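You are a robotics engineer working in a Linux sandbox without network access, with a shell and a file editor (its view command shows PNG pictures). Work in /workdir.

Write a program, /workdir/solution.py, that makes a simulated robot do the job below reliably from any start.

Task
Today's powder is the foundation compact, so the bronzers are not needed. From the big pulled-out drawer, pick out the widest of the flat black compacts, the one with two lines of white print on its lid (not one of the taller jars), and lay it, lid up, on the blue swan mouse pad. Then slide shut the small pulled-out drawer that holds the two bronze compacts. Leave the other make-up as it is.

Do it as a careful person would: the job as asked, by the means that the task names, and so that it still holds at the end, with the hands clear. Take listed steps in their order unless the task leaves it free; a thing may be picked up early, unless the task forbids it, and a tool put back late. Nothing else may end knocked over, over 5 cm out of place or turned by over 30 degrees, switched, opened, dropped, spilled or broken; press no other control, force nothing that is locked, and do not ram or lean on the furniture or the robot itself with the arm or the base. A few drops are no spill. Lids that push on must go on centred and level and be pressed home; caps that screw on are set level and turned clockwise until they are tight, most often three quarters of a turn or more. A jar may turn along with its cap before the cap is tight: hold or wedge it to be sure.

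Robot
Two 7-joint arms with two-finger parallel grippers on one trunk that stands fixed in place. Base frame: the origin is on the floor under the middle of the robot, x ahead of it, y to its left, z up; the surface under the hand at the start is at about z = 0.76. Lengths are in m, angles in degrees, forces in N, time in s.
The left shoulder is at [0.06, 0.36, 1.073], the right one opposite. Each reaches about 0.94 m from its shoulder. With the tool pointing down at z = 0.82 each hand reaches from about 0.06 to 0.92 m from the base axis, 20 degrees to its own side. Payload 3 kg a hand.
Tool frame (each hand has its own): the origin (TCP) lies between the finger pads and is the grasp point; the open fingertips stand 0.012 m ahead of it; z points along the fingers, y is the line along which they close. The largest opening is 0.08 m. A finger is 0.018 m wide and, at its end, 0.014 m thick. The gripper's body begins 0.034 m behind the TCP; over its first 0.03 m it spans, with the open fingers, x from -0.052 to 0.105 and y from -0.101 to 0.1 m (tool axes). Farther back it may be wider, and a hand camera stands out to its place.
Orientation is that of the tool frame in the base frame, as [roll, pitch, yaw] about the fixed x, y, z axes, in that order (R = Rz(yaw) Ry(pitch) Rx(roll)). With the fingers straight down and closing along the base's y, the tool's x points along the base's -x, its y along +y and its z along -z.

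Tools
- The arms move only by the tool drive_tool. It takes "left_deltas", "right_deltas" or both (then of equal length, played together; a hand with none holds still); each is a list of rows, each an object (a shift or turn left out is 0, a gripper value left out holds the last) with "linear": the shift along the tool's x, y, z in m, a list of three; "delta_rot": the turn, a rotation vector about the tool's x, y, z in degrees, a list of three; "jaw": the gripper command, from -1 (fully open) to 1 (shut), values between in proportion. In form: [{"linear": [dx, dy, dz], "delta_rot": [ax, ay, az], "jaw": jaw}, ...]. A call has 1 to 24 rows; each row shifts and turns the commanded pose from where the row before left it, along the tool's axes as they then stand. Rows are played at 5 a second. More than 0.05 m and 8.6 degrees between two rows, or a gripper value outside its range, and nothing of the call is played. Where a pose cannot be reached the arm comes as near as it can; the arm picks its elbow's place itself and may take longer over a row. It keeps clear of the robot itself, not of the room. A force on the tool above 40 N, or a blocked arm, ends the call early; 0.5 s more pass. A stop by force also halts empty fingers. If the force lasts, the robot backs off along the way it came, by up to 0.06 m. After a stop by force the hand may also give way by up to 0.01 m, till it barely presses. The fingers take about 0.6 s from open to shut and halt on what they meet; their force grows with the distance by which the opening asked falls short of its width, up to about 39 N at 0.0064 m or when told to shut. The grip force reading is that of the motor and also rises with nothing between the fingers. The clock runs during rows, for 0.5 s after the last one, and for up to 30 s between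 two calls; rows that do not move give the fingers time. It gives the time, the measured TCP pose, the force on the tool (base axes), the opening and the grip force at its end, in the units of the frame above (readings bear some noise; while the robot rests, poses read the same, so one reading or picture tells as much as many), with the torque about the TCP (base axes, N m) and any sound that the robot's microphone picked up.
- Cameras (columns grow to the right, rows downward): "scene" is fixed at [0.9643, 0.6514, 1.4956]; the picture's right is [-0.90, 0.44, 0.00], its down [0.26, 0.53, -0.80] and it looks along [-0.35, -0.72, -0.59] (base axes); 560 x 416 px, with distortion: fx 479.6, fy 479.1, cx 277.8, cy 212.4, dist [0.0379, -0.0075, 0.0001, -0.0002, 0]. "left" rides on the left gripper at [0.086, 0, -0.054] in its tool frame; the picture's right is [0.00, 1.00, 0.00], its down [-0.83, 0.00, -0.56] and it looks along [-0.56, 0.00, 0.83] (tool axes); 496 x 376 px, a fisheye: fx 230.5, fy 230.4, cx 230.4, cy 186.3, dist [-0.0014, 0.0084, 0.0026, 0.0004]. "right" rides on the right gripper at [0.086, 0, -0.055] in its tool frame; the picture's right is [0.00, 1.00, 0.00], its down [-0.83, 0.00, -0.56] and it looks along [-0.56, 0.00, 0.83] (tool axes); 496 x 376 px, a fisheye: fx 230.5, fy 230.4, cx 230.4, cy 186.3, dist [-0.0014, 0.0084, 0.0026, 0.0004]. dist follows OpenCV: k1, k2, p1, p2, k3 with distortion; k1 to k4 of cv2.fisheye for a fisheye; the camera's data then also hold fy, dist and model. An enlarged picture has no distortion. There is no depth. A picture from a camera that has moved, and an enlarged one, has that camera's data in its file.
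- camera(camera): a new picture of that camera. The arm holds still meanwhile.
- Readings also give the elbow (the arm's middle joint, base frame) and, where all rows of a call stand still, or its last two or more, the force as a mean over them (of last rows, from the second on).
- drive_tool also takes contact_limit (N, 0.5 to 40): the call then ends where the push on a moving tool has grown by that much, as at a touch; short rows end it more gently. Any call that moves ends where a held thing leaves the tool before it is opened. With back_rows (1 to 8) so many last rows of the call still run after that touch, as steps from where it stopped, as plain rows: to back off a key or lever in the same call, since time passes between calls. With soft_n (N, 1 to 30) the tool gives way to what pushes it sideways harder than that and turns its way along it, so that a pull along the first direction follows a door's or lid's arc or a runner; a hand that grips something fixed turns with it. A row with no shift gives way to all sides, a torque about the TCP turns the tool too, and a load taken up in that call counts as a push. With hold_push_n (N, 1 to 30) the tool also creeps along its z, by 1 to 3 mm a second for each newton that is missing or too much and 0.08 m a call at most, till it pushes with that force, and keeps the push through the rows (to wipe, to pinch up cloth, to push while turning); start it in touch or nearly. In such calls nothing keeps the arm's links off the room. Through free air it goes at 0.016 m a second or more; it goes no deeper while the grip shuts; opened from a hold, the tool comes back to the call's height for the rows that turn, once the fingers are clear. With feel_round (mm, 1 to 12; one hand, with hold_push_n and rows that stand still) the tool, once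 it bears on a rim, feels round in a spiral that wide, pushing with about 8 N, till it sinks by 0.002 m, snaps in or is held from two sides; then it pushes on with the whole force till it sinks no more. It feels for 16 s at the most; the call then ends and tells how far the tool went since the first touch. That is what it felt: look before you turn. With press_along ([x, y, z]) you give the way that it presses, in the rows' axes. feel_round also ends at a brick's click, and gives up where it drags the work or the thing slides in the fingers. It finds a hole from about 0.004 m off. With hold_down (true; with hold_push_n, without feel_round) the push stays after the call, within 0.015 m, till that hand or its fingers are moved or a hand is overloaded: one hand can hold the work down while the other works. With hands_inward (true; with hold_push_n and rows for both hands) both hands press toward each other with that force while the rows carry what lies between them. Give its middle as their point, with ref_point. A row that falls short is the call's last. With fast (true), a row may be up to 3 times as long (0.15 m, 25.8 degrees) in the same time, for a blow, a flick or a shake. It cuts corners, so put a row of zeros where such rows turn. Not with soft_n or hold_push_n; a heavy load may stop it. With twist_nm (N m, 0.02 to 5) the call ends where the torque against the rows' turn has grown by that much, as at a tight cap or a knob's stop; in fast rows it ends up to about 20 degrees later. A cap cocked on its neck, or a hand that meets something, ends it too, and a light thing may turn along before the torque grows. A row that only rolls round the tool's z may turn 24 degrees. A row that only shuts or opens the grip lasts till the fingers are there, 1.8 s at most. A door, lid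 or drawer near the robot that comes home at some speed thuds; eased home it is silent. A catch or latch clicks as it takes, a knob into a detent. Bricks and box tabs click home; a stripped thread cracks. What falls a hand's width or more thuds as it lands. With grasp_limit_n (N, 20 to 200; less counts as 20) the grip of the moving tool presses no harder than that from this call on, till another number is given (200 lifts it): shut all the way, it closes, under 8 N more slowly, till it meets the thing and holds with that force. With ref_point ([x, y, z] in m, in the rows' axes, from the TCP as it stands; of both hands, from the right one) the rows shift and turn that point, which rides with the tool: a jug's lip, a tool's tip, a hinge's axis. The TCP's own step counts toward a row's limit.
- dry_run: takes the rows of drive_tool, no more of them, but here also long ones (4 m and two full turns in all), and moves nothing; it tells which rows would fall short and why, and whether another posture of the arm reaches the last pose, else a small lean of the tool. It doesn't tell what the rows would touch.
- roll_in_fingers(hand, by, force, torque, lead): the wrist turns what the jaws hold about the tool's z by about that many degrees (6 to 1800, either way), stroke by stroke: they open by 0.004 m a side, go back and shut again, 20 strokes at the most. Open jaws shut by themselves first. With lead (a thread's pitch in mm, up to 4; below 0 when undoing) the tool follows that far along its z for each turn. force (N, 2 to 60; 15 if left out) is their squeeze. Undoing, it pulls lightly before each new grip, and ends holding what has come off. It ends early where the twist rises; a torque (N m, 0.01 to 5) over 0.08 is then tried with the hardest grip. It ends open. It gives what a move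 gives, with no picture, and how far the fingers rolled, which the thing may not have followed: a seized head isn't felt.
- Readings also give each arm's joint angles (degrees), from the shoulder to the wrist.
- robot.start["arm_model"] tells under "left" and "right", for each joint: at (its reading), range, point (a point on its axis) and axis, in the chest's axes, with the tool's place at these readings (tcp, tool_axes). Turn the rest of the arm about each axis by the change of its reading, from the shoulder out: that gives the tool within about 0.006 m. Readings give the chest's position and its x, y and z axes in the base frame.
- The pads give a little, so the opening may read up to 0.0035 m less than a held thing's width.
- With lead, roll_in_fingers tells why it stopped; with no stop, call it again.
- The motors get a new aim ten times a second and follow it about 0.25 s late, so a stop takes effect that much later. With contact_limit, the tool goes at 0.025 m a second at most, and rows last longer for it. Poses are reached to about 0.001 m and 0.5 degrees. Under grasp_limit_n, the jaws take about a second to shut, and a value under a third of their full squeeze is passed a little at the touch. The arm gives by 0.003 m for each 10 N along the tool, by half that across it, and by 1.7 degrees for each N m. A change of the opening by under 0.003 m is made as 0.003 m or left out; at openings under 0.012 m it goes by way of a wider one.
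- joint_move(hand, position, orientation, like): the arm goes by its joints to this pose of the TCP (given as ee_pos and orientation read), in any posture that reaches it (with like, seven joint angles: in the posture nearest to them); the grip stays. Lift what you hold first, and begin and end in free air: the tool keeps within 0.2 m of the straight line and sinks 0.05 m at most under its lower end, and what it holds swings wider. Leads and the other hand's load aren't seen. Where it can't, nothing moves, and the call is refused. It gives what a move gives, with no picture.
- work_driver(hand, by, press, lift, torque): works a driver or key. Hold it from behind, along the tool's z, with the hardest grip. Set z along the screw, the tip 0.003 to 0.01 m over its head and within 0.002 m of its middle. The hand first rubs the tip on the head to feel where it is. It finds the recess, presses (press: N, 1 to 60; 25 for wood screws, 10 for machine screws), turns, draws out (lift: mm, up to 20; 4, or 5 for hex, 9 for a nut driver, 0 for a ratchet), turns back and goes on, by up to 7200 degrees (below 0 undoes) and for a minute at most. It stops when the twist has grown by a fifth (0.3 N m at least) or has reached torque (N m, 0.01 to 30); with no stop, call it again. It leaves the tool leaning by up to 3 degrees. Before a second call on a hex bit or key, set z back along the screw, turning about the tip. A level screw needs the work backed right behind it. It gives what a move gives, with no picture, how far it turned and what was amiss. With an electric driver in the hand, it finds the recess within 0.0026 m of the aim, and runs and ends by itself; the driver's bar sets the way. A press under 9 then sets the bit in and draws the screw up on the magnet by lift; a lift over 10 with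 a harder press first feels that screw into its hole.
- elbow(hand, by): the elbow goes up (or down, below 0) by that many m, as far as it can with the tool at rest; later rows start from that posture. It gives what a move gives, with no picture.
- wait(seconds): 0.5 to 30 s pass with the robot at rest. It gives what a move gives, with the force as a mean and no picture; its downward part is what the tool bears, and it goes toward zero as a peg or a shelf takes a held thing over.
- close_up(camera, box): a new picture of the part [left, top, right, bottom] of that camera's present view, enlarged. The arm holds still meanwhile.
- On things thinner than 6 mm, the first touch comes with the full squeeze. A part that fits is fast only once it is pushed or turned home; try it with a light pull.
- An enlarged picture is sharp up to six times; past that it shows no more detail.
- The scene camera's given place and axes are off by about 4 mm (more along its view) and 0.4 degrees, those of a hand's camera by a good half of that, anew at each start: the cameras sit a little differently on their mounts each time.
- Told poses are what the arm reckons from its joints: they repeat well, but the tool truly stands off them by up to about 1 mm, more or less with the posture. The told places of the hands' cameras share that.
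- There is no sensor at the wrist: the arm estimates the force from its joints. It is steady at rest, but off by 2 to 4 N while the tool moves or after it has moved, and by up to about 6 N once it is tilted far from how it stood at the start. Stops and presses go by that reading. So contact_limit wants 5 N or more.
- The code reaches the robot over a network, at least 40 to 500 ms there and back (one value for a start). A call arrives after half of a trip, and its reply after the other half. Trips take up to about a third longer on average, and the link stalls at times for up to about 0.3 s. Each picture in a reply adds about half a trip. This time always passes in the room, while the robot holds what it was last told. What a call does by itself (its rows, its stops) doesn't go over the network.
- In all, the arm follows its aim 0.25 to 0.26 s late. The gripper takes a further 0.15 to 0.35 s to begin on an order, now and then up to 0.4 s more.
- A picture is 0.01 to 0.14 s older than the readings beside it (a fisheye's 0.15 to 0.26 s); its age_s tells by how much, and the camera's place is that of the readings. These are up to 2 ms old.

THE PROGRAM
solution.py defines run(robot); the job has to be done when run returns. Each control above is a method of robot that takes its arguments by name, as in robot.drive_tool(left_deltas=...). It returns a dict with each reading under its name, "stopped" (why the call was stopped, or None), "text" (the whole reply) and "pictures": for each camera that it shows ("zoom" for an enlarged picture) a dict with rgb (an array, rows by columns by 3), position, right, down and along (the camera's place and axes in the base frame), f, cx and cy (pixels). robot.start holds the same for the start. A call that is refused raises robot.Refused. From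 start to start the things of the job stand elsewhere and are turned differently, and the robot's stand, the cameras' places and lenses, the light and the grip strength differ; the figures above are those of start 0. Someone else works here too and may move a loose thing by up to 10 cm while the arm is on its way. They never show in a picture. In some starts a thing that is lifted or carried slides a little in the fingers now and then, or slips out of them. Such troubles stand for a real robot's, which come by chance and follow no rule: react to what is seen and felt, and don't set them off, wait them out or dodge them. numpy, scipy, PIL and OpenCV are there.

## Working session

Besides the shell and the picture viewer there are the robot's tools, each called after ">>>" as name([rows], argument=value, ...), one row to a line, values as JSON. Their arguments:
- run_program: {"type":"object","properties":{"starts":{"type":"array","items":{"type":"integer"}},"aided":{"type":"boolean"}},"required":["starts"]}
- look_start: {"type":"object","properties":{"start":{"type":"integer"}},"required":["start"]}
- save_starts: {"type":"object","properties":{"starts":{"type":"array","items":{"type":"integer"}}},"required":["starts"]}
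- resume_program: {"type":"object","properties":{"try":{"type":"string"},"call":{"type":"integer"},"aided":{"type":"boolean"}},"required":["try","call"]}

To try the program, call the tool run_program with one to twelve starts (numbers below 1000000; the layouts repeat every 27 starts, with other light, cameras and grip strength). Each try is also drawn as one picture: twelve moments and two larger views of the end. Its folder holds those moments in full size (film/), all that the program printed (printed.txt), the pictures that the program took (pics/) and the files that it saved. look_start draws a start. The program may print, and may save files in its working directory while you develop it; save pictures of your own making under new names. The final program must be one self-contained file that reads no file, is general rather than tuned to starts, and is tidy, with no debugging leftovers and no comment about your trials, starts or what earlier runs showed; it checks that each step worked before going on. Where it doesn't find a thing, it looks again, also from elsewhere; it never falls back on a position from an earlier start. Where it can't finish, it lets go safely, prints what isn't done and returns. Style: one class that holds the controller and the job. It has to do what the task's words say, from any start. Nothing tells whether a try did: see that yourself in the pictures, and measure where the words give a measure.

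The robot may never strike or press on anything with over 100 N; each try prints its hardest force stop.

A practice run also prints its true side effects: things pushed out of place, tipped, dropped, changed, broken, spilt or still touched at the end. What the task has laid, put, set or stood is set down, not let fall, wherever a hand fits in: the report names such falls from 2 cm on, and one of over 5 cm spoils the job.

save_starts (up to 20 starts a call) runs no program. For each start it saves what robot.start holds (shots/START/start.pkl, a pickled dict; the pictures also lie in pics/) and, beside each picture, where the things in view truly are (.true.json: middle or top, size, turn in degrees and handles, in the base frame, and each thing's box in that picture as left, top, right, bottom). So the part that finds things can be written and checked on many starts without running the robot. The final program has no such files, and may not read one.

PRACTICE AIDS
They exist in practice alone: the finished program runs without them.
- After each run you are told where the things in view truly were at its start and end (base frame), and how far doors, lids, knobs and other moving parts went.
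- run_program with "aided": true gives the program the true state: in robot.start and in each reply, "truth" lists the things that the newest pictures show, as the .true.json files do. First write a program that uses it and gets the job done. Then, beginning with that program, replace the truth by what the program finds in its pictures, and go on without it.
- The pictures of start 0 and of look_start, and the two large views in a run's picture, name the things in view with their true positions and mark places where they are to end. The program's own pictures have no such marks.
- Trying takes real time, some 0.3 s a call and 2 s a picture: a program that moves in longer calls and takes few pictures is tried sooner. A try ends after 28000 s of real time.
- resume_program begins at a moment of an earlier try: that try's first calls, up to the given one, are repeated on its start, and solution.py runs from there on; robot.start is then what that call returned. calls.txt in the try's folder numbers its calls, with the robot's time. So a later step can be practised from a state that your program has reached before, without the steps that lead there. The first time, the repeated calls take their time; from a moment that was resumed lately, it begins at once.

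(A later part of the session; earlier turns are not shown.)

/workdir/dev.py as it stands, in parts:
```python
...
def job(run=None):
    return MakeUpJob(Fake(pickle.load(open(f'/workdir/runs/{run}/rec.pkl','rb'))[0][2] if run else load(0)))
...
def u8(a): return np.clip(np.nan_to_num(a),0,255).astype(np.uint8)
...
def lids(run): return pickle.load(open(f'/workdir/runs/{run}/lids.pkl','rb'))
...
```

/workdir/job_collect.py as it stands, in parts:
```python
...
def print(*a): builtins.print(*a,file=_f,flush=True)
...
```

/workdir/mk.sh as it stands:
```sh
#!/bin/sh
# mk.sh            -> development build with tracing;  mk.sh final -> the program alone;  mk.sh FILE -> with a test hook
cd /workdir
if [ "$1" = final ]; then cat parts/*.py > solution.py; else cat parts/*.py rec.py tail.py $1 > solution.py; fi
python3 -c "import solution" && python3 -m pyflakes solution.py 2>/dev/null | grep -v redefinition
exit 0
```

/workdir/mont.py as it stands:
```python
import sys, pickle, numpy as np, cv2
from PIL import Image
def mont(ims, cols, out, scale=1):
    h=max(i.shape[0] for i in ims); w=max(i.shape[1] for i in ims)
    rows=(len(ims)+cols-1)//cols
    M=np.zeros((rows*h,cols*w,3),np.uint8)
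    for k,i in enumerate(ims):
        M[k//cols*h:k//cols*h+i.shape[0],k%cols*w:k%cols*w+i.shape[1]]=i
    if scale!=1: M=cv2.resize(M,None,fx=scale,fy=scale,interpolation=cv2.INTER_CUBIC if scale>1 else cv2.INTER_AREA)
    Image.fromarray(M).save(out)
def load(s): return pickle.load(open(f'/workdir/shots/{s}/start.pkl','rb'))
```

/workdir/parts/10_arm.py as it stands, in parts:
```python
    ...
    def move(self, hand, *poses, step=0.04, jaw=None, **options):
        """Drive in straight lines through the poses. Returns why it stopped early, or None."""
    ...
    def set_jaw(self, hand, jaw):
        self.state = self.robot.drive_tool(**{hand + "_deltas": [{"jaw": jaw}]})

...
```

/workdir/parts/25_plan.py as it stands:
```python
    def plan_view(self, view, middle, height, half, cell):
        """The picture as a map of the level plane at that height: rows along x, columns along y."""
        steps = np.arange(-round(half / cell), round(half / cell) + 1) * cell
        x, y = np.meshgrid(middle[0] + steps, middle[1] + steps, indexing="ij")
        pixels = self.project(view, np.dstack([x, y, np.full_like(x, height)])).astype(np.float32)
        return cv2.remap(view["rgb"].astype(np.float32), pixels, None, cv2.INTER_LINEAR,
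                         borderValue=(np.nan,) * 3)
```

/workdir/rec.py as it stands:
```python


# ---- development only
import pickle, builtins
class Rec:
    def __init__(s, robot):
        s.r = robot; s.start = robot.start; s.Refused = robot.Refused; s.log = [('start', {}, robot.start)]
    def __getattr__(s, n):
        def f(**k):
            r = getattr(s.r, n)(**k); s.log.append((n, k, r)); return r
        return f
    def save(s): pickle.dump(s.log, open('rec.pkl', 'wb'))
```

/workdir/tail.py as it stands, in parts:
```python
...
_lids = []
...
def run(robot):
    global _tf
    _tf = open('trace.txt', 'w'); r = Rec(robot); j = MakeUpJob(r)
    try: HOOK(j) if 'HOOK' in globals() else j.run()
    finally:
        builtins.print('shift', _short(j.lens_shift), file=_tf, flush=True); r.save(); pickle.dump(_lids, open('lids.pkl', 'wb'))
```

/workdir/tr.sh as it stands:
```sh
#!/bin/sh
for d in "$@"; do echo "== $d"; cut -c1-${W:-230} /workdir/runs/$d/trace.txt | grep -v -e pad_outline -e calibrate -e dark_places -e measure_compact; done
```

>>> run_program(starts=[11,12,14,15,16,17,18,20], aided=true)

```text
start 11: the program ran to its end; ended at 201 s after 119 calls; force stops 0; side effects: none; picture: runs/016_start11/film.png
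truly, at the start (base frame, m): large black compact middle [0.768, 0.075, 0.778], turned -88.0 degrees; swan mouse pad top [0.341, -0.156, 0.764], turned 84.0 degrees; upper narrow unit middle drawer middle [0.902, -0.156, 1.008], slid to 0.15 (shut 0.0, open 0.176); little peach compact lid middle [0.674, 0.147, 0.783], turned to -0.0 degrees (shut 0.0, open 115.0); stopwatch middle [0.622, -0.267, 0.769], turned -93.0 degrees; stopwatch lanyard middle [0.574, -0.26, 0.762]; little peach compact middle [0.675, 0.147, 0.776], turned -110.0 degrees; lilac compact lid middle [0.674, -0.001, 0.788], turned to -0.0 degrees (shut 0.0, open 115.0); sunny bronzer compact lid middle [0.878, -0.127, 1.011], turned to -0.0 degrees (shut 0.0, open 115.0); sunny bronzer compact middle [0.878, -0.127, 1.001], turned -78.0 degrees; lilac compact middle [0.674, -0.001, 0.778], turned -50.0 degrees; whistle middle [0.589, -0.215, 0.769], turned -100.0 degrees; kabuki brush middle [0.762, 0.127, 0.801], turned -90.0 degrees; amber bronzer compact lid middle [0.938, -0.185, 1.011], turned to -0.0 degrees (shut 0.0, open 115.0)
truly, at the end (base frame, m): large black compact middle [0.338, -0.157, 0.77], turned -94.0 degrees; swan mouse pad top [0.341, -0.156, 0.764], turned 84.0 degrees; upper narrow unit middle drawer middle [1.053, -0.162, 1.008], slid to 0.0 (shut 0.0, open 0.176)
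truly, parts that move: upper narrow unit middle drawer slides from 0 (shut) to 176 (open) mm: 150 at the start, -0 to 150 on the way, 0 at the end; little peach compact lid turns from 0 (shut) to 115 (open) degrees: -0 at the start, -0 to -0 on the way, -0 at the end; lilac compact lid turns from 0 (shut) to 115 (open) degrees: -0 at the start, -0 to -0 on the way, -0 at the end; sunny bronzer compact lid turns from 0 (shut) to 115 (open) degrees: -0 at the start, -0 to -0 on the way, -0 at the end; amber bronzer compact lid turns from 0 (shut) to 115 (open) degrees: -0 at the start, -0 to -0 on the way, -0 at the end; large black compact lid turns from 0 (shut) to 115 (open) degrees: -0 at the start, -0 to 0.1 on the way, -0 at the end; grey compact lid turns from 0 (shut) to 115 (open) degrees: -0 at the start, -0 to -0 on the way, -0 at the end; large unit bottom drawer slides from 0 (shut) to 306 (open) mm: 301 at the start, 300.8 to 301 on the way, 300.9 at the end

start 12: the program ran to its end; ended at 151 s after 96 calls; force stops 0; side effects: none; picture: runs/016_start12/film.png
truly, at the start (base frame, m): large black compact middle [0.718, 0.025, 0.778], turned -88.0 degrees; swan mouse pad top [0.349, -0.006, 0.764], turned -93.0 degrees; upper narrow unit middle drawer middle [0.852, -0.206, 1.008], slid to 0.15 (shut 0.0, open 0.176); sunny bronzer compact lid middle [0.828, -0.177, 1.011], turned to -0.0 degrees (shut 0.0, open 115.0); sunny bronzer compact middle [0.828, -0.177, 1.001], turned -78.0 degrees; amber bronzer compact lid middle [0.888, -0.235, 1.011], turned to -0.0 degrees (shut 0.0, open 115.0); amber bronzer compact middle [0.888, -0.235, 1.001], turned -78.0 degrees; lipstick middle [0.947, -0.247, 1.058], turned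 -75.0 degrees; little peach compact lid middle [0.624, 0.097, 0.783], turned to -0.0 degrees (shut 0.0, open 115.0)
truly, at the end (base frame, m): large black compact middle [0.35, -0.005, 0.77], turned -88.0 degrees; swan mouse pad top [0.349, -0.006, 0.764], turned -93.0 degrees; upper narrow unit middle drawer middle [1.004, -0.212, 1.008], slid to 0.0 (shut 0.0, open 0.176)
truly, parts that move: upper narrow unit middle drawer slides from 0 (shut) to 176 (open) mm: 150 at the start, -0 to 150 on the way, 0 at the end; sunny bronzer compact lid turns from 0 (shut) to 115 (open) degrees: -0 at the start, -0 to -0 on the way, -0 at the end; amber bronzer compact lid turns from 0 (shut) to 115 (open) degrees: -0 at the start, -0 to -0 on the way, -0 at the end; little peach compact lid turns from 0 (shut) to 115 (open) degrees: -0 at the start, -0 to -0 on the way, -0 at the end; lilac compact lid turns from 0 (shut) to 115 (open) degrees: -0 at the start, -0 to -0 on the way, -0 at the end; large black compact lid turns from 0 (shut) to 115 (open) degrees: -0 at the start, -0 to -0 on the way, -0 at the end; large unit bottom drawer slides from 0 (shut) to 306 (open) mm: 301 at the start, 301 to 301.1 on the way, 301.1 at the end; grey compact lid turns from 0 (shut) to 115 (open) degrees: -0 at the start, -0 to -0 on the way, -0 at the end

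start 14: the program ran to its end; ended at 145 s after 86 calls; force stops 0; side effects: none; picture: runs/016_start14/film.png
truly, at the start (base frame, m): large black compact middle [0.768, 0.075, 0.778], turned -88.0 degrees; swan mouse pad top [0.433, -0.29, 0.764], turned 99.0 degrees; upper narrow unit middle drawer middle [0.902, -0.156, 1.008], slid to 0.15 (shut 0.0, open 0.176); little peach compact lid middle [0.674, 0.147, 0.783], turned to -0.0 degrees (shut 0.0, open 115.0); little peach compact middle [0.675, 0.147, 0.776], turned -110.0 degrees; lilac compact lid middle [0.674, -0.001, 0.788], turned to -0.0 degrees (shut 0.0, open 115.0); kabuki brush middle [0.762, 0.127, 0.801], turned -90.0 degrees; lilac compact middle [0.674, -0.001, 0.778], turned -50.0 degrees; large black compact lid middle [0.768, 0.075, 0.788], turned to -0.0 degrees (shut 0.0, open 115.0); sunny bronzer compact lid middle [0.878, -0.127, 1.011], turned to -0.0 degrees (shut 0.0, open 115.0)
truly, at the end (base frame, m): large black compact middle [0.432, -0.295, 0.77], turned -88.0 degrees; swan mouse pad top [0.433, -0.29, 0.764], turned 100.0 degrees; upper narrow unit middle drawer middle [1.05, -0.162, 1.008], slid to 0.0016 (shut 0.0, open 0.176)
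truly, parts that move: upper narrow unit middle drawer slides from 0 (shut) to 176 (open) mm: 150 at the start, 1.6 to 150 on the way, 1.6 at the end; little peach compact lid turns from 0 (shut) to 115 (open) degrees: -0 at the start, -0 to -0 on the way, -0 at the end; lilac compact lid turns from 0 (shut) to 115 (open) degrees: -0 at the start, -0 to -0 on the way, -0 at the end; large black compact lid turns from 0 (shut) to 115 (open) degrees: -0 at the start, -0 to -0 on the way, -0 at the end; sunny bronzer compact lid turns from 0 (shut) to 115 (open) degrees: -0 at the start, -0 to -0 on the way, -0 at the end; grey compact lid turns from 0 (shut) to 115 (open) degrees: -0 at the start, -0 to -0 on the way, -0 at the end; large unit bottom drawer slides from 0 (shut) to 306 (open) mm: 301 at the start, 300.9 to 301 on the way, 300.9 at the end; small black compact lid turns from 0 (shut) to 115 (open) degrees: -0 at the start, -0 to -0 on the way, -0 at the end

start 15: the program ran to its end; ended at 155 s after 89 calls; force stops 0; side effects: none; picture: runs/016_start15/film.png
truly, at the start (base frame, m): large black compact middle [0.718, 0.075, 0.778], turned -88.0 degrees; swan mouse pad top [0.333, -0.266, 0.764], turned 173.0 degrees; upper narrow unit middle drawer middle [0.852, -0.156, 1.008], slid to 0.15 (shut 0.0, open 0.176); sunny bronzer compact lid middle [0.828, -0.127, 1.011], turned to -0.0 degrees (shut 0.0, open 115.0); perfume roller cap middle [0.931, 0.018, 1.009], turned 96.0 degrees; sunny bronzer compact middle [0.828, -0.127, 1.001], turned -78.0 degrees; perfume roller cap middle [0.937, -0.007, 1.009], turned 87.0 degrees; kabuki brush middle [0.712, 0.127, 0.801], turned -90.0 degrees; perfume roller middle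 [0.965, 0.021, 1.009], turned 96.0 degrees; little peach compact lid middle [0.624, 0.147, 0.783], turned to -0.0 degrees (shut 0.0, open 115.0); lipstick middle [0.95, -0.108, 1.058], turned -95.0 degrees; large black compact lid middle [0.718, 0.075, 0.788], turned to -0.0 degrees (shut 0.0, open 115.0); perfume roller middle [0.971, -0.009, 1.009], turned 87.0 degrees; little peach compact middle [0.625, 0.147, 0.776], turned -110.0 degrees; lilac compact lid middle [0.624, -0.001, 0.788], turned to -0.0 degrees (shut 0.0, open 115.0); large unit bottom drawer middle [0.754, 0.08, 0.789], slid to 0.301 (shut 0.0, open 0.306)
truly, at the end (base frame, m): large black compact middle [0.327, -0.27, 0.77], turned -90.0 degrees; swan mouse pad top [0.333, -0.266, 0.764], turned 173.0 degrees; upper narrow unit middle drawer middle [1.003, -0.162, 1.008], slid to 0.0 (shut 0.0, open 0.176)
truly, parts that move: upper narrow unit middle drawer slides from 0 (shut) to 176 (open) mm: 150 at the start, -0 to 150 on the way, 0 at the end; sunny bronzer compact lid turns from 0 (shut) to 115 (open) degrees: -0 at the start, -0 to -0 on the way, -0 at the end; little peach compact lid turns from 0 (shut) to 115 (open) degrees: -0 at the start, -0 to -0 on the way, -0 at the end; large black compact lid turns from 0 (shut) to 115 (open) degrees: -0 at the start, -0 to -0 on the way, -0 at the end; lilac compact lid turns from 0 (shut) to 115 (open) degrees: -0 at the start, -0 to -0 on the way, -0 at the end; large unit bottom drawer slides from 0 (shut) to 306 (open) mm: 301 at the start, 301 to 301.1 on the way, 301.1 at the end; amber bronzer compact lid turns from 0 (shut) to 115 (open) degrees: -0 at the start, -0 to -0 on the way, -0 at the end; grey compact lid turns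 from 0 (shut) to 115 (open) degrees: -0 at the start, -0 to -0 on the way, -0 at the end

start 16: the program ran to its end; ended at 143 s after 83 calls; force stops 0; side effects: none; picture: runs/016_start16/film.png
truly, at the start (base frame, m): large black compact middle [0.718, 0.225, 0.778], turned -88.0 degrees; swan mouse pad top [0.348, 0.123, 0.764], turned 159.0 degrees; upper narrow unit middle drawer middle [0.852, -0.006, 1.008], slid to 0.15 (shut 0.0, open 0.176); sunny bronzer compact lid middle [0.828, 0.023, 1.011], turned to -0.0 degrees (shut 0.0, open 115.0); sunny bronzer compact middle [0.828, 0.023, 1.001], turned -78.0 degrees; amber bronzer compact lid middle [0.888, -0.036, 1.011], turned to -0.0 degrees (shut 0.0, open 115.0); amber bronzer compact middle [0.888, -0.036, 1.001], turned -78.0 degrees; lipstick middle [0.947, -0.047, 1.058], turned -75.0 degrees; nail polish cap middle [0.931, -0.232, 0.961], turned -73.0 degrees; little peach compact lid middle [0.624, 0.297, 0.783], turned to -0.0 degrees (shut 0.0, open 115.0); stopwatch middle [0.572, -0.117, 0.769], turned -94.0 degrees; nail polish cap middle [0.937, -0.193, 0.961], turned -67.0 degrees; kabuki brush middle [0.713, 0.277, 0.801], turned -90.0 degrees; perfume roller cap middle [0.931, 0.168, 1.009], turned 96.0 degrees
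truly, at the end (base frame, m): large black compact middle [0.346, 0.117, 0.77], turned -88.0 degrees; swan mouse pad top [0.348, 0.123, 0.764], turned 159.0 degrees; upper narrow unit middle drawer middle [1.001, -0.012, 1.008], slid to 0.0011 (shut 0.0, open 0.176)
truly, parts that move: upper narrow unit middle drawer slides from 0 (shut) to 176 (open) mm: 150 at the start, 1.1 to 150 on the way, 1.1 at the end; sunny bronzer compact lid turns from 0 (shut) to 115 (open) degrees: -0 at the start, -0 to -0 on the way, -0 at the end; amber bronzer compact lid turns from 0 (shut) to 115 (open) degrees: -0 at the start, -0 to -0 on the way, -0 at the end; little peach compact lid turns from 0 (shut) to 115 (open) degrees: -0 at the start, -0 to -0 on the way, -0 at the end; lilac compact lid turns from 0 (shut) to 115 (open) degrees: -0 at the start, -0 to -0 on the way, -0 at the end; large black compact lid turns from 0 (shut) to 115 (open) degrees: -0 at the start, -0 to -0 on the way, 0 at the end; large unit bottom drawer slides from 0 (shut) to 306 (open) mm: 301 at the start, 301 to 301 on the way, 301 at the end; grey compact lid turns from 0 (shut) to 115 (open) degrees: -0 at the start, -0 to -0 on the way, -0 at the end

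start 17: the program ran to its end; ended at 165 s after 96 calls; force stops 0; side effects: none; picture: runs/016_start17/film.png
truly, at the start (base frame, m): large black compact middle [0.768, 0.075, 0.778], turned -88.0 degrees; swan mouse pad top [0.422, 0.033, 0.764], turned 15.0 degrees; upper narrow unit middle drawer middle [0.902, -0.156, 1.008], slid to 0.15 (shut 0.0, open 0.176); sunny bronzer compact lid middle [0.878, -0.127, 1.011], turned to -0.0 degrees (shut 0.0, open 115.0); sunny bronzer compact middle [0.878, -0.127, 1.001], turned -78.0 degrees; stopwatch middle [0.622, -0.267, 0.769], turned -93.0 degrees; stopwatch lanyard middle [0.574, -0.26, 0.762]; amber bronzer compact lid middle [0.938, -0.185, 1.011], turned to -0.0 degrees (shut 0.0, open 115.0); whistle middle [0.589, -0.215, 0.769], turned -100.0 degrees; amber bronzer compact middle [0.938, -0.185, 1.001], turned -78.0 degrees; stopwatch lanyard middle [0.583, -0.189, 0.763]; knotted lanyard hank middle [0.618, -0.182, 0.767], turned -98.0 degrees; lipstick middle [0.997, -0.197, 1.058], turned -75.0 degrees
truly, at the end (base frame, m): large black compact middle [0.418, 0.026, 0.77], turned -88.0 degrees; swan mouse pad top [0.422, 0.033, 0.764], turned 15.0 degrees; upper narrow unit middle drawer middle [1.054, -0.162, 1.008], slid to 0.0 (shut 0.0, open 0.176)
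truly, parts that move: upper narrow unit middle drawer slides from 0 (shut) to 176 (open) mm: 150 at the start, -0 to 150 on the way, 0 at the end; sunny bronzer compact lid turns from 0 (shut) to 115 (open) degrees: -0 at the start, -0 to -0 on the way, -0 at the end; amber bronzer compact lid turns from 0 (shut) to 115 (open) degrees: -0 at the start, -0 to -0 on the way, -0 at the end; little peach compact lid turns from 0 (shut) to 115 (open) degrees: -0 at the start, -0 to -0 on the way, -0 at the end; lilac compact lid turns from 0 (shut) to 115 (open) degrees: -0 at the start, -0 to -0 on the way, -0 at the end; large black compact lid turns from 0 (shut) to 115 (open) degrees: -0 at the start, -0 to -0 on the way, -0 at the end; grey compact lid turns from 0 (shut) to 115 (open) degrees: -0 at the start, -0 to -0 on the way, -0 at the end; large unit bottom drawer slides from 0 (shut) to 306 (open) mm: 301 at the start, 301 to 301.1 on the way, 301.1 at the end

start 18: the program ran to its end; ended at 141 s after 85 calls; force stops 0; side effects: none; picture: runs/016_start18/film.png
truly, at the start (base frame, m): large black compact middle [0.718, 0.025, 0.778], turned -88.0 degrees; swan mouse pad top [0.314, 0.015, 0.764], turned -118.0 degrees; upper narrow unit middle drawer middle [0.852, -0.206, 1.008], slid to 0.15 (shut 0.0, open 0.176); stopwatch lanyard middle [0.524, -0.31, 0.762]; whistle middle [0.539, -0.266, 0.769], turned -100.0 degrees; stopwatch middle [0.572, -0.317, 0.769], turned -94.0 degrees; stopwatch lanyard middle [0.533, -0.239, 0.763]; sunny bronzer compact lid middle [0.828, -0.177, 1.011], turned to -0.0 degrees (shut 0.0, open 115.0); sunny bronzer compact middle [0.828, -0.177, 1.001], turned -78.0 degrees; knotted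 lanyard hank middle [0.568, -0.232, 0.767], turned -98.0 degrees
truly, at the end (base frame, m): large black compact middle [0.319, 0.013, 0.77], turned -88.0 degrees; swan mouse pad top [0.314, 0.015, 0.764], turned -118.0 degrees; upper narrow unit middle drawer middle [1.001, -0.212, 1.008], slid to 0.0008 (shut 0.0, open 0.176)
truly, parts that move: upper narrow unit middle drawer slides from 0 (shut) to 176 (open) mm: 150 at the start, 0.8 to 150 on the way, 0.8 at the end; sunny bronzer compact lid turns from 0 (shut) to 115 (open) degrees: -0 at the start, -0 to -0 on the way, -0 at the end; little peach compact lid turns from 0 (shut) to 115 (open) degrees: -0 at the start, -0 to -0 on the way, -0 at the end; lilac compact lid turns from 0 (shut) to 115 (open) degrees: -0 at the start, -0 to -0 on the way, -0 at the end; large black compact lid turns from 0 (shut) to 115 (open) degrees: -0 at the start, -0 to -0 on the way, -0 at the end; large unit bottom drawer slides from 0 (shut) to 306 (open) mm: 301 at the start, 301 to 301.1 on the way, 301.1 at the end; grey compact lid turns from 0 (shut) to 115 (open) degrees: -0 at the start, -0 to -0 on the way, -0 at the end; small black compact lid turns from 0 (shut) to 115 (open) degrees: -0 at the start, -0 to -0 on the way, -0 at the end

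start 20: the program ran to its end; ended at 150 s after 83 calls; force stops 0; side effects: none; picture: runs/016_start20/film.png
truly, at the start (base frame, m): large black compact middle [0.718, 0.125, 0.778], turned -88.0 degrees; swan mouse pad top [0.432, 0.089, 0.764], turned 21.0 degrees; upper narrow unit middle drawer middle [0.852, -0.106, 1.008], slid to 0.15 (shut 0.0, open 0.176); sunny bronzer compact lid middle [0.828, -0.077, 1.011], turned to -0.0 degrees (shut 0.0, open 115.0); sunny bronzer compact middle [0.828, -0.077, 1.001], turned -78.0 degrees; amber bronzer compact lid middle [0.888, -0.135, 1.011], turned to -0.0 degrees (shut 0.0, open 115.0); amber bronzer compact middle [0.888, -0.135, 1.001], turned -78.0 degrees; lipstick middle [0.947, -0.147, 1.058], turned -75.0 degrees; lipstick middle [0.954, -0.091, 1.058], turned -101.0 degrees; lipstick cap middle [0.963, -0.143, 1.058], turned -75.0 degrees; nail polish cap middle [0.937, -0.293, 0.961], turned -67.0 degrees; nail polish cap middle [0.931, -0.332, 0.961], turned -73.0 degrees; lipstick middle [0.95, -0.058, 1.058], turned -95.0 degrees; lipstick cap middle [0.971, -0.095, 1.058], turned -101.0 degrees; brush rinse bottle cap middle [0.918, -0.222, 0.913], turned -90.0 degrees; stopwatch middle [0.572, -0.217, 0.769], turned -93.0 degrees
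truly, at the end (base frame, m): large black compact middle [0.44, 0.087, 0.77], turned -90.0 degrees; swan mouse pad top [0.432, 0.089, 0.764], turned 21.0 degrees; upper narrow unit middle drawer middle [1.001, -0.112, 1.008], slid to 0.0009 (shut 0.0, open 0.176)
truly, parts that move: upper narrow unit middle drawer slides from 0 (shut) to 176 (open) mm: 150 at the start, 0.9 to 150 on the way, 0.9 at the end; sunny bronzer compact lid turns from 0 (shut) to 115 (open) degrees: -0 at the start, -0 to -0 on the way, -0 at the end; amber bronzer compact lid turns from 0 (shut) to 115 (open) degrees: -0 at the start, -0 to -0 on the way, -0 at the end; little peach compact lid turns from 0 (shut) to 115 (open) degrees: -0 at the start, -0 to -0 on the way, -0 at the end; lilac compact lid turns from 0 (shut) to 115 (open) degrees: -0 at the start, -0 to -0 on the way, -0 at the end; large black compact lid turns from 0 (shut) to 115 (open) degrees: -0 at the start, -0 to 0.1 on the way, -0 at the end; large unit bottom drawer slides from 0 (shut) to 306 (open) mm: 301 at the start, 300.9 to 301 on the way, 300.9 at the end; grey compact lid turns from 0 (shut) to 115 (open) degrees: -0 at the start, -0 to -0 on the way, -0 at the end
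```

```bash
cd /workdir; python3 ev.py 016_start{11,12,14,15,16,17,18,20}; W=170 ./tr.sh 016_start11
```

```text
016_start11 120 
   35l hold  tcp[-1, 1, 787] c[0, 0, 778] t0
   37l free  the held thing left the tcp[-20, -20, 867] c[-17, -21, 778] t0
   57l hold  tcp[-18, -20, 787] c[-18, -21, 778] t0
   66l hold  the force on the tool c tcp[-431, -231, 782] c[-430, -232, 770] t0
   67l free  tcp[-431, -231, 782] c[-430, -232, 770] t0
016_start12 97 
   35l hold  tcp[-1, 0, 786] c[0, 0, 778] t0
   43l hold  the force on the tool c tcp[-368, -30, 778] c[-368, -30, 770] t0
   44l free  tcp[-368, -30, 778] c[-368, -30, 770] t0
016_start14 87 
   34l hold  tcp[-1, 0, 787] c[0, 0, 778] t0
   43l hold  the force on the tool c tcp[-338, -369, 778] c[-336, -370, 770] t0
   44l free  tcp[-338, -369, 778] c[-336, -370, 770] t0
016_start15 90 
   35l hold  tcp[-2, 1, 787] c[0, 0, 778] t0
   44l hold  the force on the tool c tcp[-391, -344, 786] c[-391, -345, 770] t0
   46l hold  the force on the tool c tcp[-391, -344, 786] c[-391, -345, 770] t0
   47l free  tcp[-391, -344, 786] c[-391, -345, 770] t0
016_start16 84 
   33l hold  tcp[0, 1, 787] c[0, -1, 778] t0
   41l hold  the force on the tool c tcp[-373, -107, 778] c[-372, -108, 770] t0
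   42l free  tcp[-373, -107, 778] c[-372, -108, 770] t0
016_start17 97 
   35l hold  tcp[-1, 0, 787] c[0, -1, 778] t0
   43l hold  the force on the tool c tcp[-350, -48, 781] c[-350, -49, 770] t0
   44l free  tcp[-350, -48, 781] c[-350, -49, 770] t0
016_start18 86 
   35l hold  tcp[-1, -1, 788] c[0, -1, 778] t0
   43l hold  the force on the tool c tcp[-400, -13, 779] c[-399, -13, 770] t0
   44l free  tcp[-400, -12, 779] c[-399, -12, 770] t0
016_start20 84 
   33l hold  tcp[-1, 2, 787] c[0, 0, 778] t0
   41l hold  the force on the tool c tcp[-279, -36, 782] c[-278, -38, 770] t0
   42l free  tcp[-279, -36, 782] c[-278, -38, 770] t0
== 016_start11
26 30.3 black_lids [{top:[0.8412, 0.0792, 0.7895],radius:0.0284,print:0.0956},{top:[0.7701, 0.0739, 0.7936],radius:0.0385,print:0.1053},{top:[0.8734, 0.1437, 0.8152],radi
26 30.3 plan_grasp [[0.7701, 0.0739, 0.7871, -45.9475, 0.0],0.0052]
30 45.4 lid_shift [-0.0025, 0.002]
35 54.5 pick True
35 54.5 way_clear [0.7494, 0.0538, 0.7901, -45.9475, 0.0]
36 56.3 landing [[0.3373, -0.1551, 0.779, -45.9475, 0.0],True]
37 58.0 carry None
38 59.5 set_down None
49 74.1 black_lids [{top:[0.8414, 0.0794, 0.7894],radius:0.0286,print:0.0919},{top:[0.7525, 0.0527, 0.7931],radius:0.0387,print:0.1034},{top:[0.8001, 0.155, 0.79],radius:
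49 74.1 plan_grasp [[0.7525, 0.0527, 0.7866, -50.933, 0.0],0.0046]
52 87.9 lid_shift [-0.0023, 0.0018]
57 97.2 pick True
57 97.2 way_clear [0.7504, 0.0546, 0.7896, -50.933, 0.0]
58 98.3 landing [[0.3373, -0.1551, 0.779, -50.933, 0.0],True]
65 110.8 carry None
67 114.8 set_down None
79 135.9 black_lids [{top:[0.3377, -0.1591, 0.7833],radius:0.0389,print:0.0900}]
89 149.6 bronzers [0.89, -0.14, 1.0]
95 157.6 knobs arr(4, 3)
95 157.6 find_knob [[0.7842, -0.152, 1.0158],[0.9327, -0.1586, 1.0158]]
101 173.2 push_knob None
107 179.9 knobs arr(5, 3)
107 179.9 find_knob [[0.9322, -0.1582, 1.016],[0.9343, -0.1583, 1.016]]
112 188.5 push_knob None
118 195.1 knobs arr(5, 3)
118 195.1 find_knob [[0.9351, -0.1582, 1.0164],[0.935, -0.1584, 1.0164]]
shift {left:[0.0028, -0.0007, 0.0016],right:[0.002, 0.0002, -0.0058]}
```

```bash
cd /workdir && cat > hook_drop.py <<'E'

def HOOK(j):
    import json
    table = json.load(open('/workdir/drops.json')) if False else DROPS
    key = '%.3f' % j.robot.start['left_ee_pos'][2]
    d = table.get(key, -0.1)
    builtins.print('drop at', key, d, file=_tf, flush=True)
    route, st = j.route, {'n': 0}
    def r2(start, goal, radius, tops):
        path = route(start, goal, radius, tops)
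        if st['n']: return path
        st['n'] = 1
        x0 = _lids[0]['top'][0]
        k = int(np.argmax(path[:, 0] < x0 + d))
        j.move('left', *path[:k + 1], step=0.018)
        j.set_jaw('left', -1)
        return path[k:k + 1]
    j.route = r2
    j.shut_drawer = lambda: None
    j.run()
E
cat > mkdrop.py <<'E'
import sys,pickle
a=sys.argv[1:]; D={}
for s,d in zip(a[::2],a[1::2]):
    D['%.3f'%pickle.load(open(f'shots/{s}/start.pkl','rb'))['left_ee_pos'][2]]=float(d)/1000
assert len(D)==len(a)//2
open('hk.py','w').write(open('hook_drop.py').read()+'\nDROPS=%r\n'%D)
E
python3 mkdrop.py 12 -60 14 -85 16 -105 17 -125 18 -145 20 -190 && ./mk.sh hk.py
```

```text
(no output)
```

>>> run_program(starts=[12,14,16,17,18,20], aided=true)

```text
start 12: the program ran to its end; ended at 141 s after 88 calls; force stops 0; side effects: none; picture: runs/017_start12/film.png
truly, at the start (base frame, m): large black compact middle [0.718, 0.025, 0.778], turned -88.0 degrees; swan mouse pad top [0.349, -0.006, 0.764], turned -93.0 degrees; upper narrow unit middle drawer middle [0.852, -0.206, 1.008], slid to 0.15 (shut 0.0, open 0.176); sunny bronzer compact lid middle [0.828, -0.177, 1.011], turned to -0.0 degrees (shut 0.0, open 115.0); sunny bronzer compact middle [0.828, -0.177, 1.001], turned -78.0 degrees; amber bronzer compact lid middle [0.888, -0.235, 1.011], turned to -0.0 degrees (shut 0.0, open 115.0); amber bronzer compact middle [0.888, -0.235, 1.001], turned -78.0 degrees; lipstick middle [0.947, -0.247, 1.058], turned -75.0 degrees; little peach compact lid middle [0.624, 0.097, 0.783], turned to -0.0 degrees (shut 0.0, open 115.0)
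truly, at the end (base frame, m): large black compact middle [0.35, -0.004, 0.77], turned -88.0 degrees; swan mouse pad top [0.349, -0.006, 0.764], turned -93.0 degrees; upper narrow unit middle drawer middle [0.852, -0.206, 1.008], slid to 0.15 (shut 0.0, open 0.176)
truly, parts that move: upper narrow unit middle drawer slides from 0 (shut) to 176 (open) mm: 150 at the start, 150 to 150 on the way, 150 at the end; sunny bronzer compact lid turns from 0 (shut) to 115 (open) degrees: -0 at the start, -0 to -0 on the way, -0 at the end; amber bronzer compact lid turns from 0 (shut) to 115 (open) degrees: -0 at the start, -0 to -0 on the way, -0 at the end; little peach compact lid turns from 0 (shut) to 115 (open) degrees: -0 at the start, -0 to -0 on the way, -0 at the end; lilac compact lid turns from 0 (shut) to 115 (open) degrees: -0 at the start, -0 to -0 on the way, -0 at the end; large black compact lid turns from 0 (shut) to 115 (open) degrees: -0 at the start, -0 to -0 on the way, -0 at the end; large unit bottom drawer slides from 0 (shut) to 306 (open) mm: 301 at the start, 301 to 301 on the way, 301 at the end; grey compact lid turns from 0 (shut) to 115 (open) degrees: -0 at the start, -0 to -0 on the way, -0 at the end

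start 14: the program ran to its end; ended at 88 s after 55 calls; force stops 0; side effects: black compact was dropped, not set down; large black compact was let fall 8 cm into its place; picture: runs/017_start14/film.png
truly, at the start (base frame, m): large black compact middle [0.768, 0.075, 0.778], turned -88.0 degrees; swan mouse pad top [0.433, -0.29, 0.764], turned 99.0 degrees; upper narrow unit middle drawer middle [0.902, -0.156, 1.008], slid to 0.15 (shut 0.0, open 0.176); little peach compact lid middle [0.674, 0.147, 0.783], turned to -0.0 degrees (shut 0.0, open 115.0); little peach compact middle [0.675, 0.147, 0.776], turned -110.0 degrees; lilac compact lid middle [0.674, -0.001, 0.788], turned to -0.0 degrees (shut 0.0, open 115.0); kabuki brush middle [0.762, 0.127, 0.801], turned -90.0 degrees; lilac compact middle [0.674, -0.001, 0.778], turned -50.0 degrees; large black compact lid middle [0.768, 0.075, 0.788], turned to -0.0 degrees (shut 0.0, open 115.0); sunny bronzer compact lid middle [0.878, -0.127, 1.011], turned to -0.0 degrees (shut 0.0, open 115.0)
truly, at the end (base frame, m): large black compact middle [0.678, 0.075, 0.778], turned -88.0 degrees; swan mouse pad top [0.433, -0.29, 0.764], turned 99.0 degrees; upper narrow unit middle drawer middle [0.902, -0.156, 1.008], slid to 0.15 (shut 0.0, open 0.176)
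truly, parts that move: upper narrow unit middle drawer slides from 0 (shut) to 176 (open) mm: 150 at the start, 150 to 150 on the way, 150 at the end; little peach compact lid turns from 0 (shut) to 115 (open) degrees: -0 at the start, -0 to -0 on the way, -0 at the end; lilac compact lid turns from 0 (shut) to 115 (open) degrees: -0 at the start, -0 to -0 on the way, -0 at the end; large black compact lid turns from 0 (shut) to 115 (open) degrees: -0 at the start, -0 to -0 on the way, -0 at the end; sunny bronzer compact lid turns from 0 (shut) to 115 (open) degrees: -0 at the start, -0 to -0 on the way, -0 at the end; grey compact lid turns from 0 (shut) to 115 (open) degrees: -0 at the start, -0 to -0 on the way, -0 at the end; large unit bottom drawer slides from 0 (shut) to 306 (open) mm: 301 at the start, 300.9 to 301 on the way, 300.9 at the end; small black compact lid turns from 0 (shut) to 115 (open) degrees: -0 at the start, -0 to -0 on the way, -0 at the end
Not done: lay the compact on the mouse pad; shut the bronzers' drawer (there is no room for the hand round the compact).

start 16: the program ran to its end; ended at 166 s after 95 calls; force stops 0; side effects: none; picture: runs/017_start16/film.png
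truly, at the start (base frame, m): large black compact middle [0.718, 0.225, 0.778], turned -88.0 degrees; swan mouse pad top [0.348, 0.123, 0.764], turned 159.0 degrees; upper narrow unit middle drawer middle [0.852, -0.006, 1.008], slid to 0.15 (shut 0.0, open 0.176); sunny bronzer compact lid middle [0.828, 0.023, 1.011], turned to -0.0 degrees (shut 0.0, open 115.0); sunny bronzer compact middle [0.828, 0.023, 1.001], turned -78.0 degrees; amber bronzer compact lid middle [0.888, -0.036, 1.011], turned to -0.0 degrees (shut 0.0, open 115.0); amber bronzer compact middle [0.888, -0.036, 1.001], turned -78.0 degrees; lipstick middle [0.947, -0.047, 1.058], turned -75.0 degrees; nail polish cap middle [0.931, -0.232, 0.961], turned -73.0 degrees; little peach compact lid middle [0.624, 0.297, 0.783], turned to -0.0 degrees (shut 0.0, open 115.0); stopwatch middle [0.572, -0.117, 0.769], turned -94.0 degrees; nail polish cap middle [0.937, -0.193, 0.961], turned -67.0 degrees; kabuki brush middle [0.713, 0.277, 0.801], turned -90.0 degrees; perfume roller cap middle [0.931, 0.168, 1.009], turned 96.0 degrees
truly, at the end (base frame, m): large black compact middle [0.342, 0.118, 0.779], turned -90.0 degrees; swan mouse pad top [0.348, 0.123, 0.764], turned 159.0 degrees; upper narrow unit middle drawer middle [0.852, -0.006, 1.008], slid to 0.15 (shut 0.0, open 0.176)
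truly, parts that move: upper narrow unit middle drawer slides from 0 (shut) to 176 (open) mm: 150 at the start, 150 to 150 on the way, 150 at the end; sunny bronzer compact lid turns from 0 (shut) to 115 (open) degrees: -0 at the start, -0 to -0 on the way, -0 at the end; amber bronzer compact lid turns from 0 (shut) to 115 (open) degrees: -0 at the start, -0 to -0 on the way, -0 at the end; little peach compact lid turns from 0 (shut) to 115 (open) degrees: -0 at the start, -0 to -0 on the way, -0 at the end; lilac compact lid turns from 0 (shut) to 115 (open) degrees: -0 at the start, -0 to -0 on the way, -0 at the end; large black compact lid turns from 0 (shut) to 115 (open) degrees: -0 at the start, -0 to -0 on the way, -0 at the end; large unit bottom drawer slides from 0 (shut) to 306 (open) mm: 301 at the start, 300.8 to 301 on the way, 300.8 at the end; grey compact lid turns from 0 (shut) to 115 (open) degrees: -0 at the start, -0 to -0 on the way, -0 at the end

start 17: the program ran to its end; ended at 178 s after 98 calls; force stops 0; side effects: none; picture: runs/017_start17/film.png
truly, at the start (base frame, m): large black compact middle [0.768, 0.075, 0.778], turned -88.0 degrees; swan mouse pad top [0.422, 0.033, 0.764], turned 15.0 degrees; upper narrow unit middle drawer middle [0.902, -0.156, 1.008], slid to 0.15 (shut 0.0, open 0.176); sunny bronzer compact lid middle [0.878, -0.127, 1.011], turned to -0.0 degrees (shut 0.0, open 115.0); sunny bronzer compact middle [0.878, -0.127, 1.001], turned -78.0 degrees; stopwatch middle [0.622, -0.267, 0.769], turned -93.0 degrees; stopwatch lanyard middle [0.574, -0.26, 0.762]; amber bronzer compact lid middle [0.938, -0.185, 1.011], turned to -0.0 degrees (shut 0.0, open 115.0); whistle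 middle [0.589, -0.215, 0.769], turned -100.0 degrees; amber bronzer compact middle [0.938, -0.185, 1.001], turned -78.0 degrees; stopwatch lanyard middle [0.583, -0.189, 0.763]; knotted lanyard hank middle [0.618, -0.182, 0.767], turned -98.0 degrees; lipstick middle [0.997, -0.197, 1.058], turned -75.0 degrees
truly, at the end (base frame, m): large black compact middle [0.418, 0.027, 0.77], turned -88.0 degrees; swan mouse pad top [0.422, 0.033, 0.764], turned 15.0 degrees; upper narrow unit middle drawer middle [0.902, -0.156, 1.008], slid to 0.15 (shut 0.0, open 0.176)
truly, parts that move: upper narrow unit middle drawer slides from 0 (shut) to 176 (open) mm: 150 at the start, 150 to 150 on the way, 150 at the end; sunny bronzer compact lid turns from 0 (shut) to 115 (open) degrees: -0 at the start, -0 to -0 on the way, -0 at the end; amber bronzer compact lid turns from 0 (shut) to 115 (open) degrees: -0 at the start, -0 to -0 on the way, -0 at the end; little peach compact lid turns from 0 (shut) to 115 (open) degrees: -0 at the start, -0 to -0 on the way, -0 at the end; lilac compact lid turns from 0 (shut) to 115 (open) degrees: -0 at the start, -0 to -0 on the way, -0 at the end; large black compact lid turns from 0 (shut) to 115 (open) degrees: -0 at the start, -0 to -0 on the way, 0 at the end; grey compact lid turns from 0 (shut) to 115 (open) degrees: -0 at the start, -0 to -0 on the way, -0 at the end; large unit bottom drawer slides from 0 (shut) to 306 (open) mm: 301 at the start, 301 to 301.1 on the way, 301.1 at the end

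start 18: the program ran to its end; ended at 162 s after 101 calls; force stops 0; side effects: none; picture: runs/017_start18/film.png
truly, at the start (base frame, m): large black compact middle [0.718, 0.025, 0.778], turned -88.0 degrees; swan mouse pad top [0.314, 0.015, 0.764], turned -118.0 degrees; upper narrow unit middle drawer middle [0.852, -0.206, 1.008], slid to 0.15 (shut 0.0, open 0.176); stopwatch lanyard middle [0.524, -0.31, 0.762]; whistle middle [0.539, -0.266, 0.769], turned -100.0 degrees; stopwatch middle [0.572, -0.317, 0.769], turned -94.0 degrees; stopwatch lanyard middle [0.533, -0.239, 0.763]; sunny bronzer compact lid middle [0.828, -0.177, 1.011], turned to -0.0 degrees (shut 0.0, open 115.0); sunny bronzer compact middle [0.828, -0.177, 1.001], turned -78.0 degrees; knotted lanyard hank middle [0.568, -0.232, 0.767], turned -98.0 degrees
truly, at the end (base frame, m): large black compact middle [0.317, 0.012, 0.779], turned -86.0 degrees; swan mouse pad top [0.314, 0.015, 0.764], turned -118.0 degrees; upper narrow unit middle drawer middle [0.852, -0.206, 1.008], slid to 0.15 (shut 0.0, open 0.176)
truly, parts that move: upper narrow unit middle drawer slides from 0 (shut) to 176 (open) mm: 150 at the start, 150 to 150 on the way, 150 at the end; sunny bronzer compact lid turns from 0 (shut) to 115 (open) degrees: -0 at the start, -0 to -0 on the way, -0 at the end; little peach compact lid turns from 0 (shut) to 115 (open) degrees: -0 at the start, -0 to -0 on the way, -0 at the end; lilac compact lid turns from 0 (shut) to 115 (open) degrees: -0 at the start, -0 to -0 on the way, -0 at the end; large black compact lid turns from 0 (shut) to 115 (open) degrees: -0 at the start, -0 to -0 on the way, -0 at the end; large unit bottom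 drawer slides from 0 (shut) to 306 (open) mm: 301 at the start, 301 to 301.1 on the way, 301 at the end; grey compact lid turns from 0 (shut) to 115 (open) degrees: -0 at the start, -0 to -0 on the way, -0 at the end; small black compact lid turns from 0 (shut) to 115 (open) degrees: -0 at the start, -0 to -0 on the way, -0 at the end

start 20: the program ran to its end; ended at 155 s after 89 calls; force stops 0; side effects: none; picture: runs/017_start20/film.png
truly, at the start (base frame, m): large black compact middle [0.718, 0.125, 0.778], turned -88.0 degrees; swan mouse pad top [0.432, 0.089, 0.764], turned 21.0 degrees; upper narrow unit middle drawer middle [0.852, -0.106, 1.008], slid to 0.15 (shut 0.0, open 0.176); sunny bronzer compact lid middle [0.828, -0.077, 1.011], turned to -0.0 degrees (shut 0.0, open 115.0); sunny bronzer compact middle [0.828, -0.077, 1.001], turned -78.0 degrees; amber bronzer compact lid middle [0.888, -0.135, 1.011], turned to -0.0 degrees (shut 0.0, open 115.0); amber bronzer compact middle [0.888, -0.135, 1.001], turned -78.0 degrees; lipstick middle [0.947, -0.147, 1.058], turned -75.0 degrees; lipstick middle [0.954, -0.091, 1.058], turned -101.0 degrees; lipstick cap middle [0.963, -0.143, 1.058], turned -75.0 degrees; nail polish cap middle [0.937, -0.293, 0.961], turned -67.0 degrees; nail polish cap middle [0.931, -0.332, 0.961], turned -73.0 degrees; lipstick middle [0.95, -0.058, 1.058], turned -95.0 degrees; lipstick cap middle [0.971, -0.095, 1.058], turned -101.0 degrees; brush rinse bottle cap middle [0.918, -0.222, 0.913], turned -90.0 degrees; stopwatch middle [0.572, -0.217, 0.769], turned -93.0 degrees
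truly, at the end (base frame, m): large black compact middle [0.44, 0.088, 0.77], turned -83.0 degrees; swan mouse pad top [0.432, 0.09, 0.764], turned 21.0 degrees; upper narrow unit middle drawer middle [0.852, -0.106, 1.008], slid to 0.15 (shut 0.0, open 0.176)
truly, parts that move: upper narrow unit middle drawer slides from 0 (shut) to 176 (open) mm: 150 at the start, 150 to 150 on the way, 150 at the end; sunny bronzer compact lid turns from 0 (shut) to 115 (open) degrees: -0 at the start, -0 to -0 on the way, -0 at the end; amber bronzer compact lid turns from 0 (shut) to 115 (open) degrees: -0 at the start, -0 to -0 on the way, -0 at the end; little peach compact lid turns from 0 (shut) to 115 (open) degrees: -0 at the start, -0 to -0 on the way, -0 at the end; lilac compact lid turns from 0 (shut) to 115 (open) degrees: -0 at the start, -0 to -0 on the way, -0 at the end; large black compact lid turns from 0 (shut) to 115 (open) degrees: -0 at the start, -0 to 0.1 on the way, -0 at the end; large unit bottom drawer slides from 0 (shut) to 306 (open) mm: 301 at the start, 300.9 to 301 on the way, 300.9 at the end; grey compact lid turns from 0 (shut) to 115 (open) degrees: -0 at the start, -0 to -0 on the way, -0 at the end
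```

```bash
cd /workdir && python3 ev.py 017_start{12,14,16,17,18,20}; for s in 14 16 17 18; do W=150 ./tr.sh 017_start$s | grep -e == -e drop -e plan_grasp -e pick ; grep measure_compact runs/017_start$s/trace.txt | cut -c1-130; done
cat > t4.py <<'E'
from dev import *
ims=[]
for run in ['017_start14','017_start16','017_start17','017_start18']:
    j=job(run); l=lids(run)[1]; C=l['top']
    ims.append(u8(j.plan_view(l['views'][0],C,C[2],0.12,0.0007)))
mont(ims,4,'v/a.png',0.75)
E
python3 t4.py
```

```text
017_start12 89 
   35l hold  tcp[-1, 0, 787] c[0, 0, 778] t0
   38l free  tcp[-62, -5, 867] c[-62, -5, 778] t0
   63l hold  tcp[-62, -5, 787] c[-62, -4, 778] t0
   71l hold  the force on the tool c tcp[-369, -30, 778] c[-368, -29, 770] t0
   72l free  tcp[-369, -30, 778] c[-368, -29, 770] t0
017_start14 56 
   34l hold  tcp[-1, 1, 787] c[0, 0, 778] t0
   37l free  tcp[-91, 1, 867] c[-90, 0, 778] t0
017_start16 96 
   33l hold  tcp[0, 0, 786] c[0, 0, 778] t0
   36l free  tcp[-104, -2, 864] c[-35, -1, 787] t180
   70l hold  tcp[-33, 0, 786] c[-35, -1, 787] t180
   78l hold  the force on the tool c tcp[-374, -106, 778] c[-376, -107, 779] t180
   79l free  tcp[-374, -106, 778] c[-376, -107, 779] t180
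017_start17 99 
   35l hold  tcp[-1, 0, 787] c[0, 0, 778] t0
   37l free  the held thing left the tcp[-45, -1, 866] c[-25, -7, 778] t0
   73l hold  tcp[-26, -8, 787] c[-25, -7, 778] t0
   81l hold  the force on the tool c tcp[-352, -49, 781] c[-350, -47, 770] t0
   82l free  tcp[-352, -49, 781] c[-350, -48, 770] t0
017_start18 102 
   35l hold  tcp[0, -1, 787] c[0, -1, 778] t0
   38l free  tcp[-148, 3, 865] c[-213, 0, 775] t180
   77l hold  tcp[-214, -1, 774] c[-213, 0, 775] t180
   84l hold  the force on the tool c tcp[-402, -13, 778] c[-401, -13, 779] t180
   85l free  tcp[-402, -13, 778] c[-401, -13, 779] t180
017_start20 90 
   33l hold  tcp[0, 2, 788] c[1, 0, 778] t0
   36l free  tcp[-197, -1, 865] c[-200, -7, 770] t0
   65l hold  tcp[-200, -6, 777] c[-200, -6, 770] t0
   72l hold  the force on the tool c tcp[-278, -37, 778] c[-278, -37, 770] t0
   73l free  tcp[-278, -37, 778] c[-278, -37, 770] t0
== 017_start14
drop at 1.160 -0.085
26 29.2 plan_grasp [[0.77, 0.0742, 0.7867, -48.9241, 0.0],0.0061]
34 53.3 pick True
54 76.6 plan_grasp [[0.6797, 0.0744, 0.7872, -24.7445, -24.0],-0.0032]
26 29.2 measure_compact {top:[0.77, 0.0742, 0.7932],radius:0.0387,print:0.0973,hand:left}
54 76.6 measure_compact {top:[0.6797, 0.0744, 0.7937],radius:0.0387,print:0.0967,hand:left}
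== 017_start16
drop at 1.223 -0.105
25 32.4 plan_grasp [[0.721, 0.2251, 0.7871, -47.5378, 0.0],0.0055]
33 57.7 pick True
62 99.2 plan_grasp [[0.6854, 0.2247, 0.7871, -153.2083, 0.0],0.0125]
70 121.6 pick True
25 32.4 measure_compact {top:[0.721, 0.2251, 0.7936],radius:0.0386,print:0.0937,hand:left}
62 99.2 measure_compact {top:[0.6854, 0.2247, 0.7936],radius:0.0384,print:0.0167,hand:left}
90 154.3 measure_compact {top:[0.342, 0.1182, 0.785],radius:0.0387,print:0.0154,hand:left}
== 017_start17
drop at 1.238 -0.125
26 33.5 plan_grasp [[0.7696, 0.0754, 0.7863, -45.8496, 0.0],0.0047]
35 59.4 pick True
64 103.7 plan_grasp [[0.7447, 0.0684, 0.7874, 30.9301, 0.0],0.0059]
73 133.1 pick True
26 33.5 measure_compact {top:[0.7696, 0.0754, 0.7928],radius:0.0388,print:0.0956,hand:left}
64 103.7 measure_compact {top:[0.7447, 0.0684, 0.7939],radius:0.0387,print:0.1025,hand:left}
93 164.0 measure_compact {top:[0.4161, 0.0275, 0.784],radius:0.0389,print:0.0994,hand:left}
== 017_start18
drop at 1.229 -0.145
26 31.3 plan_grasp [[0.7205, 0.0238, 0.7867, -47.9745, 0.0],0.0046]
35 56.2 pick True
68 104.3 plan_grasp [[0.5067, 0.024, 0.7741, 14.0487, 0.0],0.0198]
77 124.5 pick True
26 31.3 measure_compact {top:[0.7205, 0.0238, 0.7932],radius:0.0386,print:0.0997,hand:left}
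64 96.5 measure_compact {top:[0.5067, 0.024, 0.7806],radius:0.0383,print:0.0029,hand:left}
96 149.8 measure_compact {top:[0.3152, 0.0133, 0.784],radius:0.0387,print:0.0020,hand:left}
```

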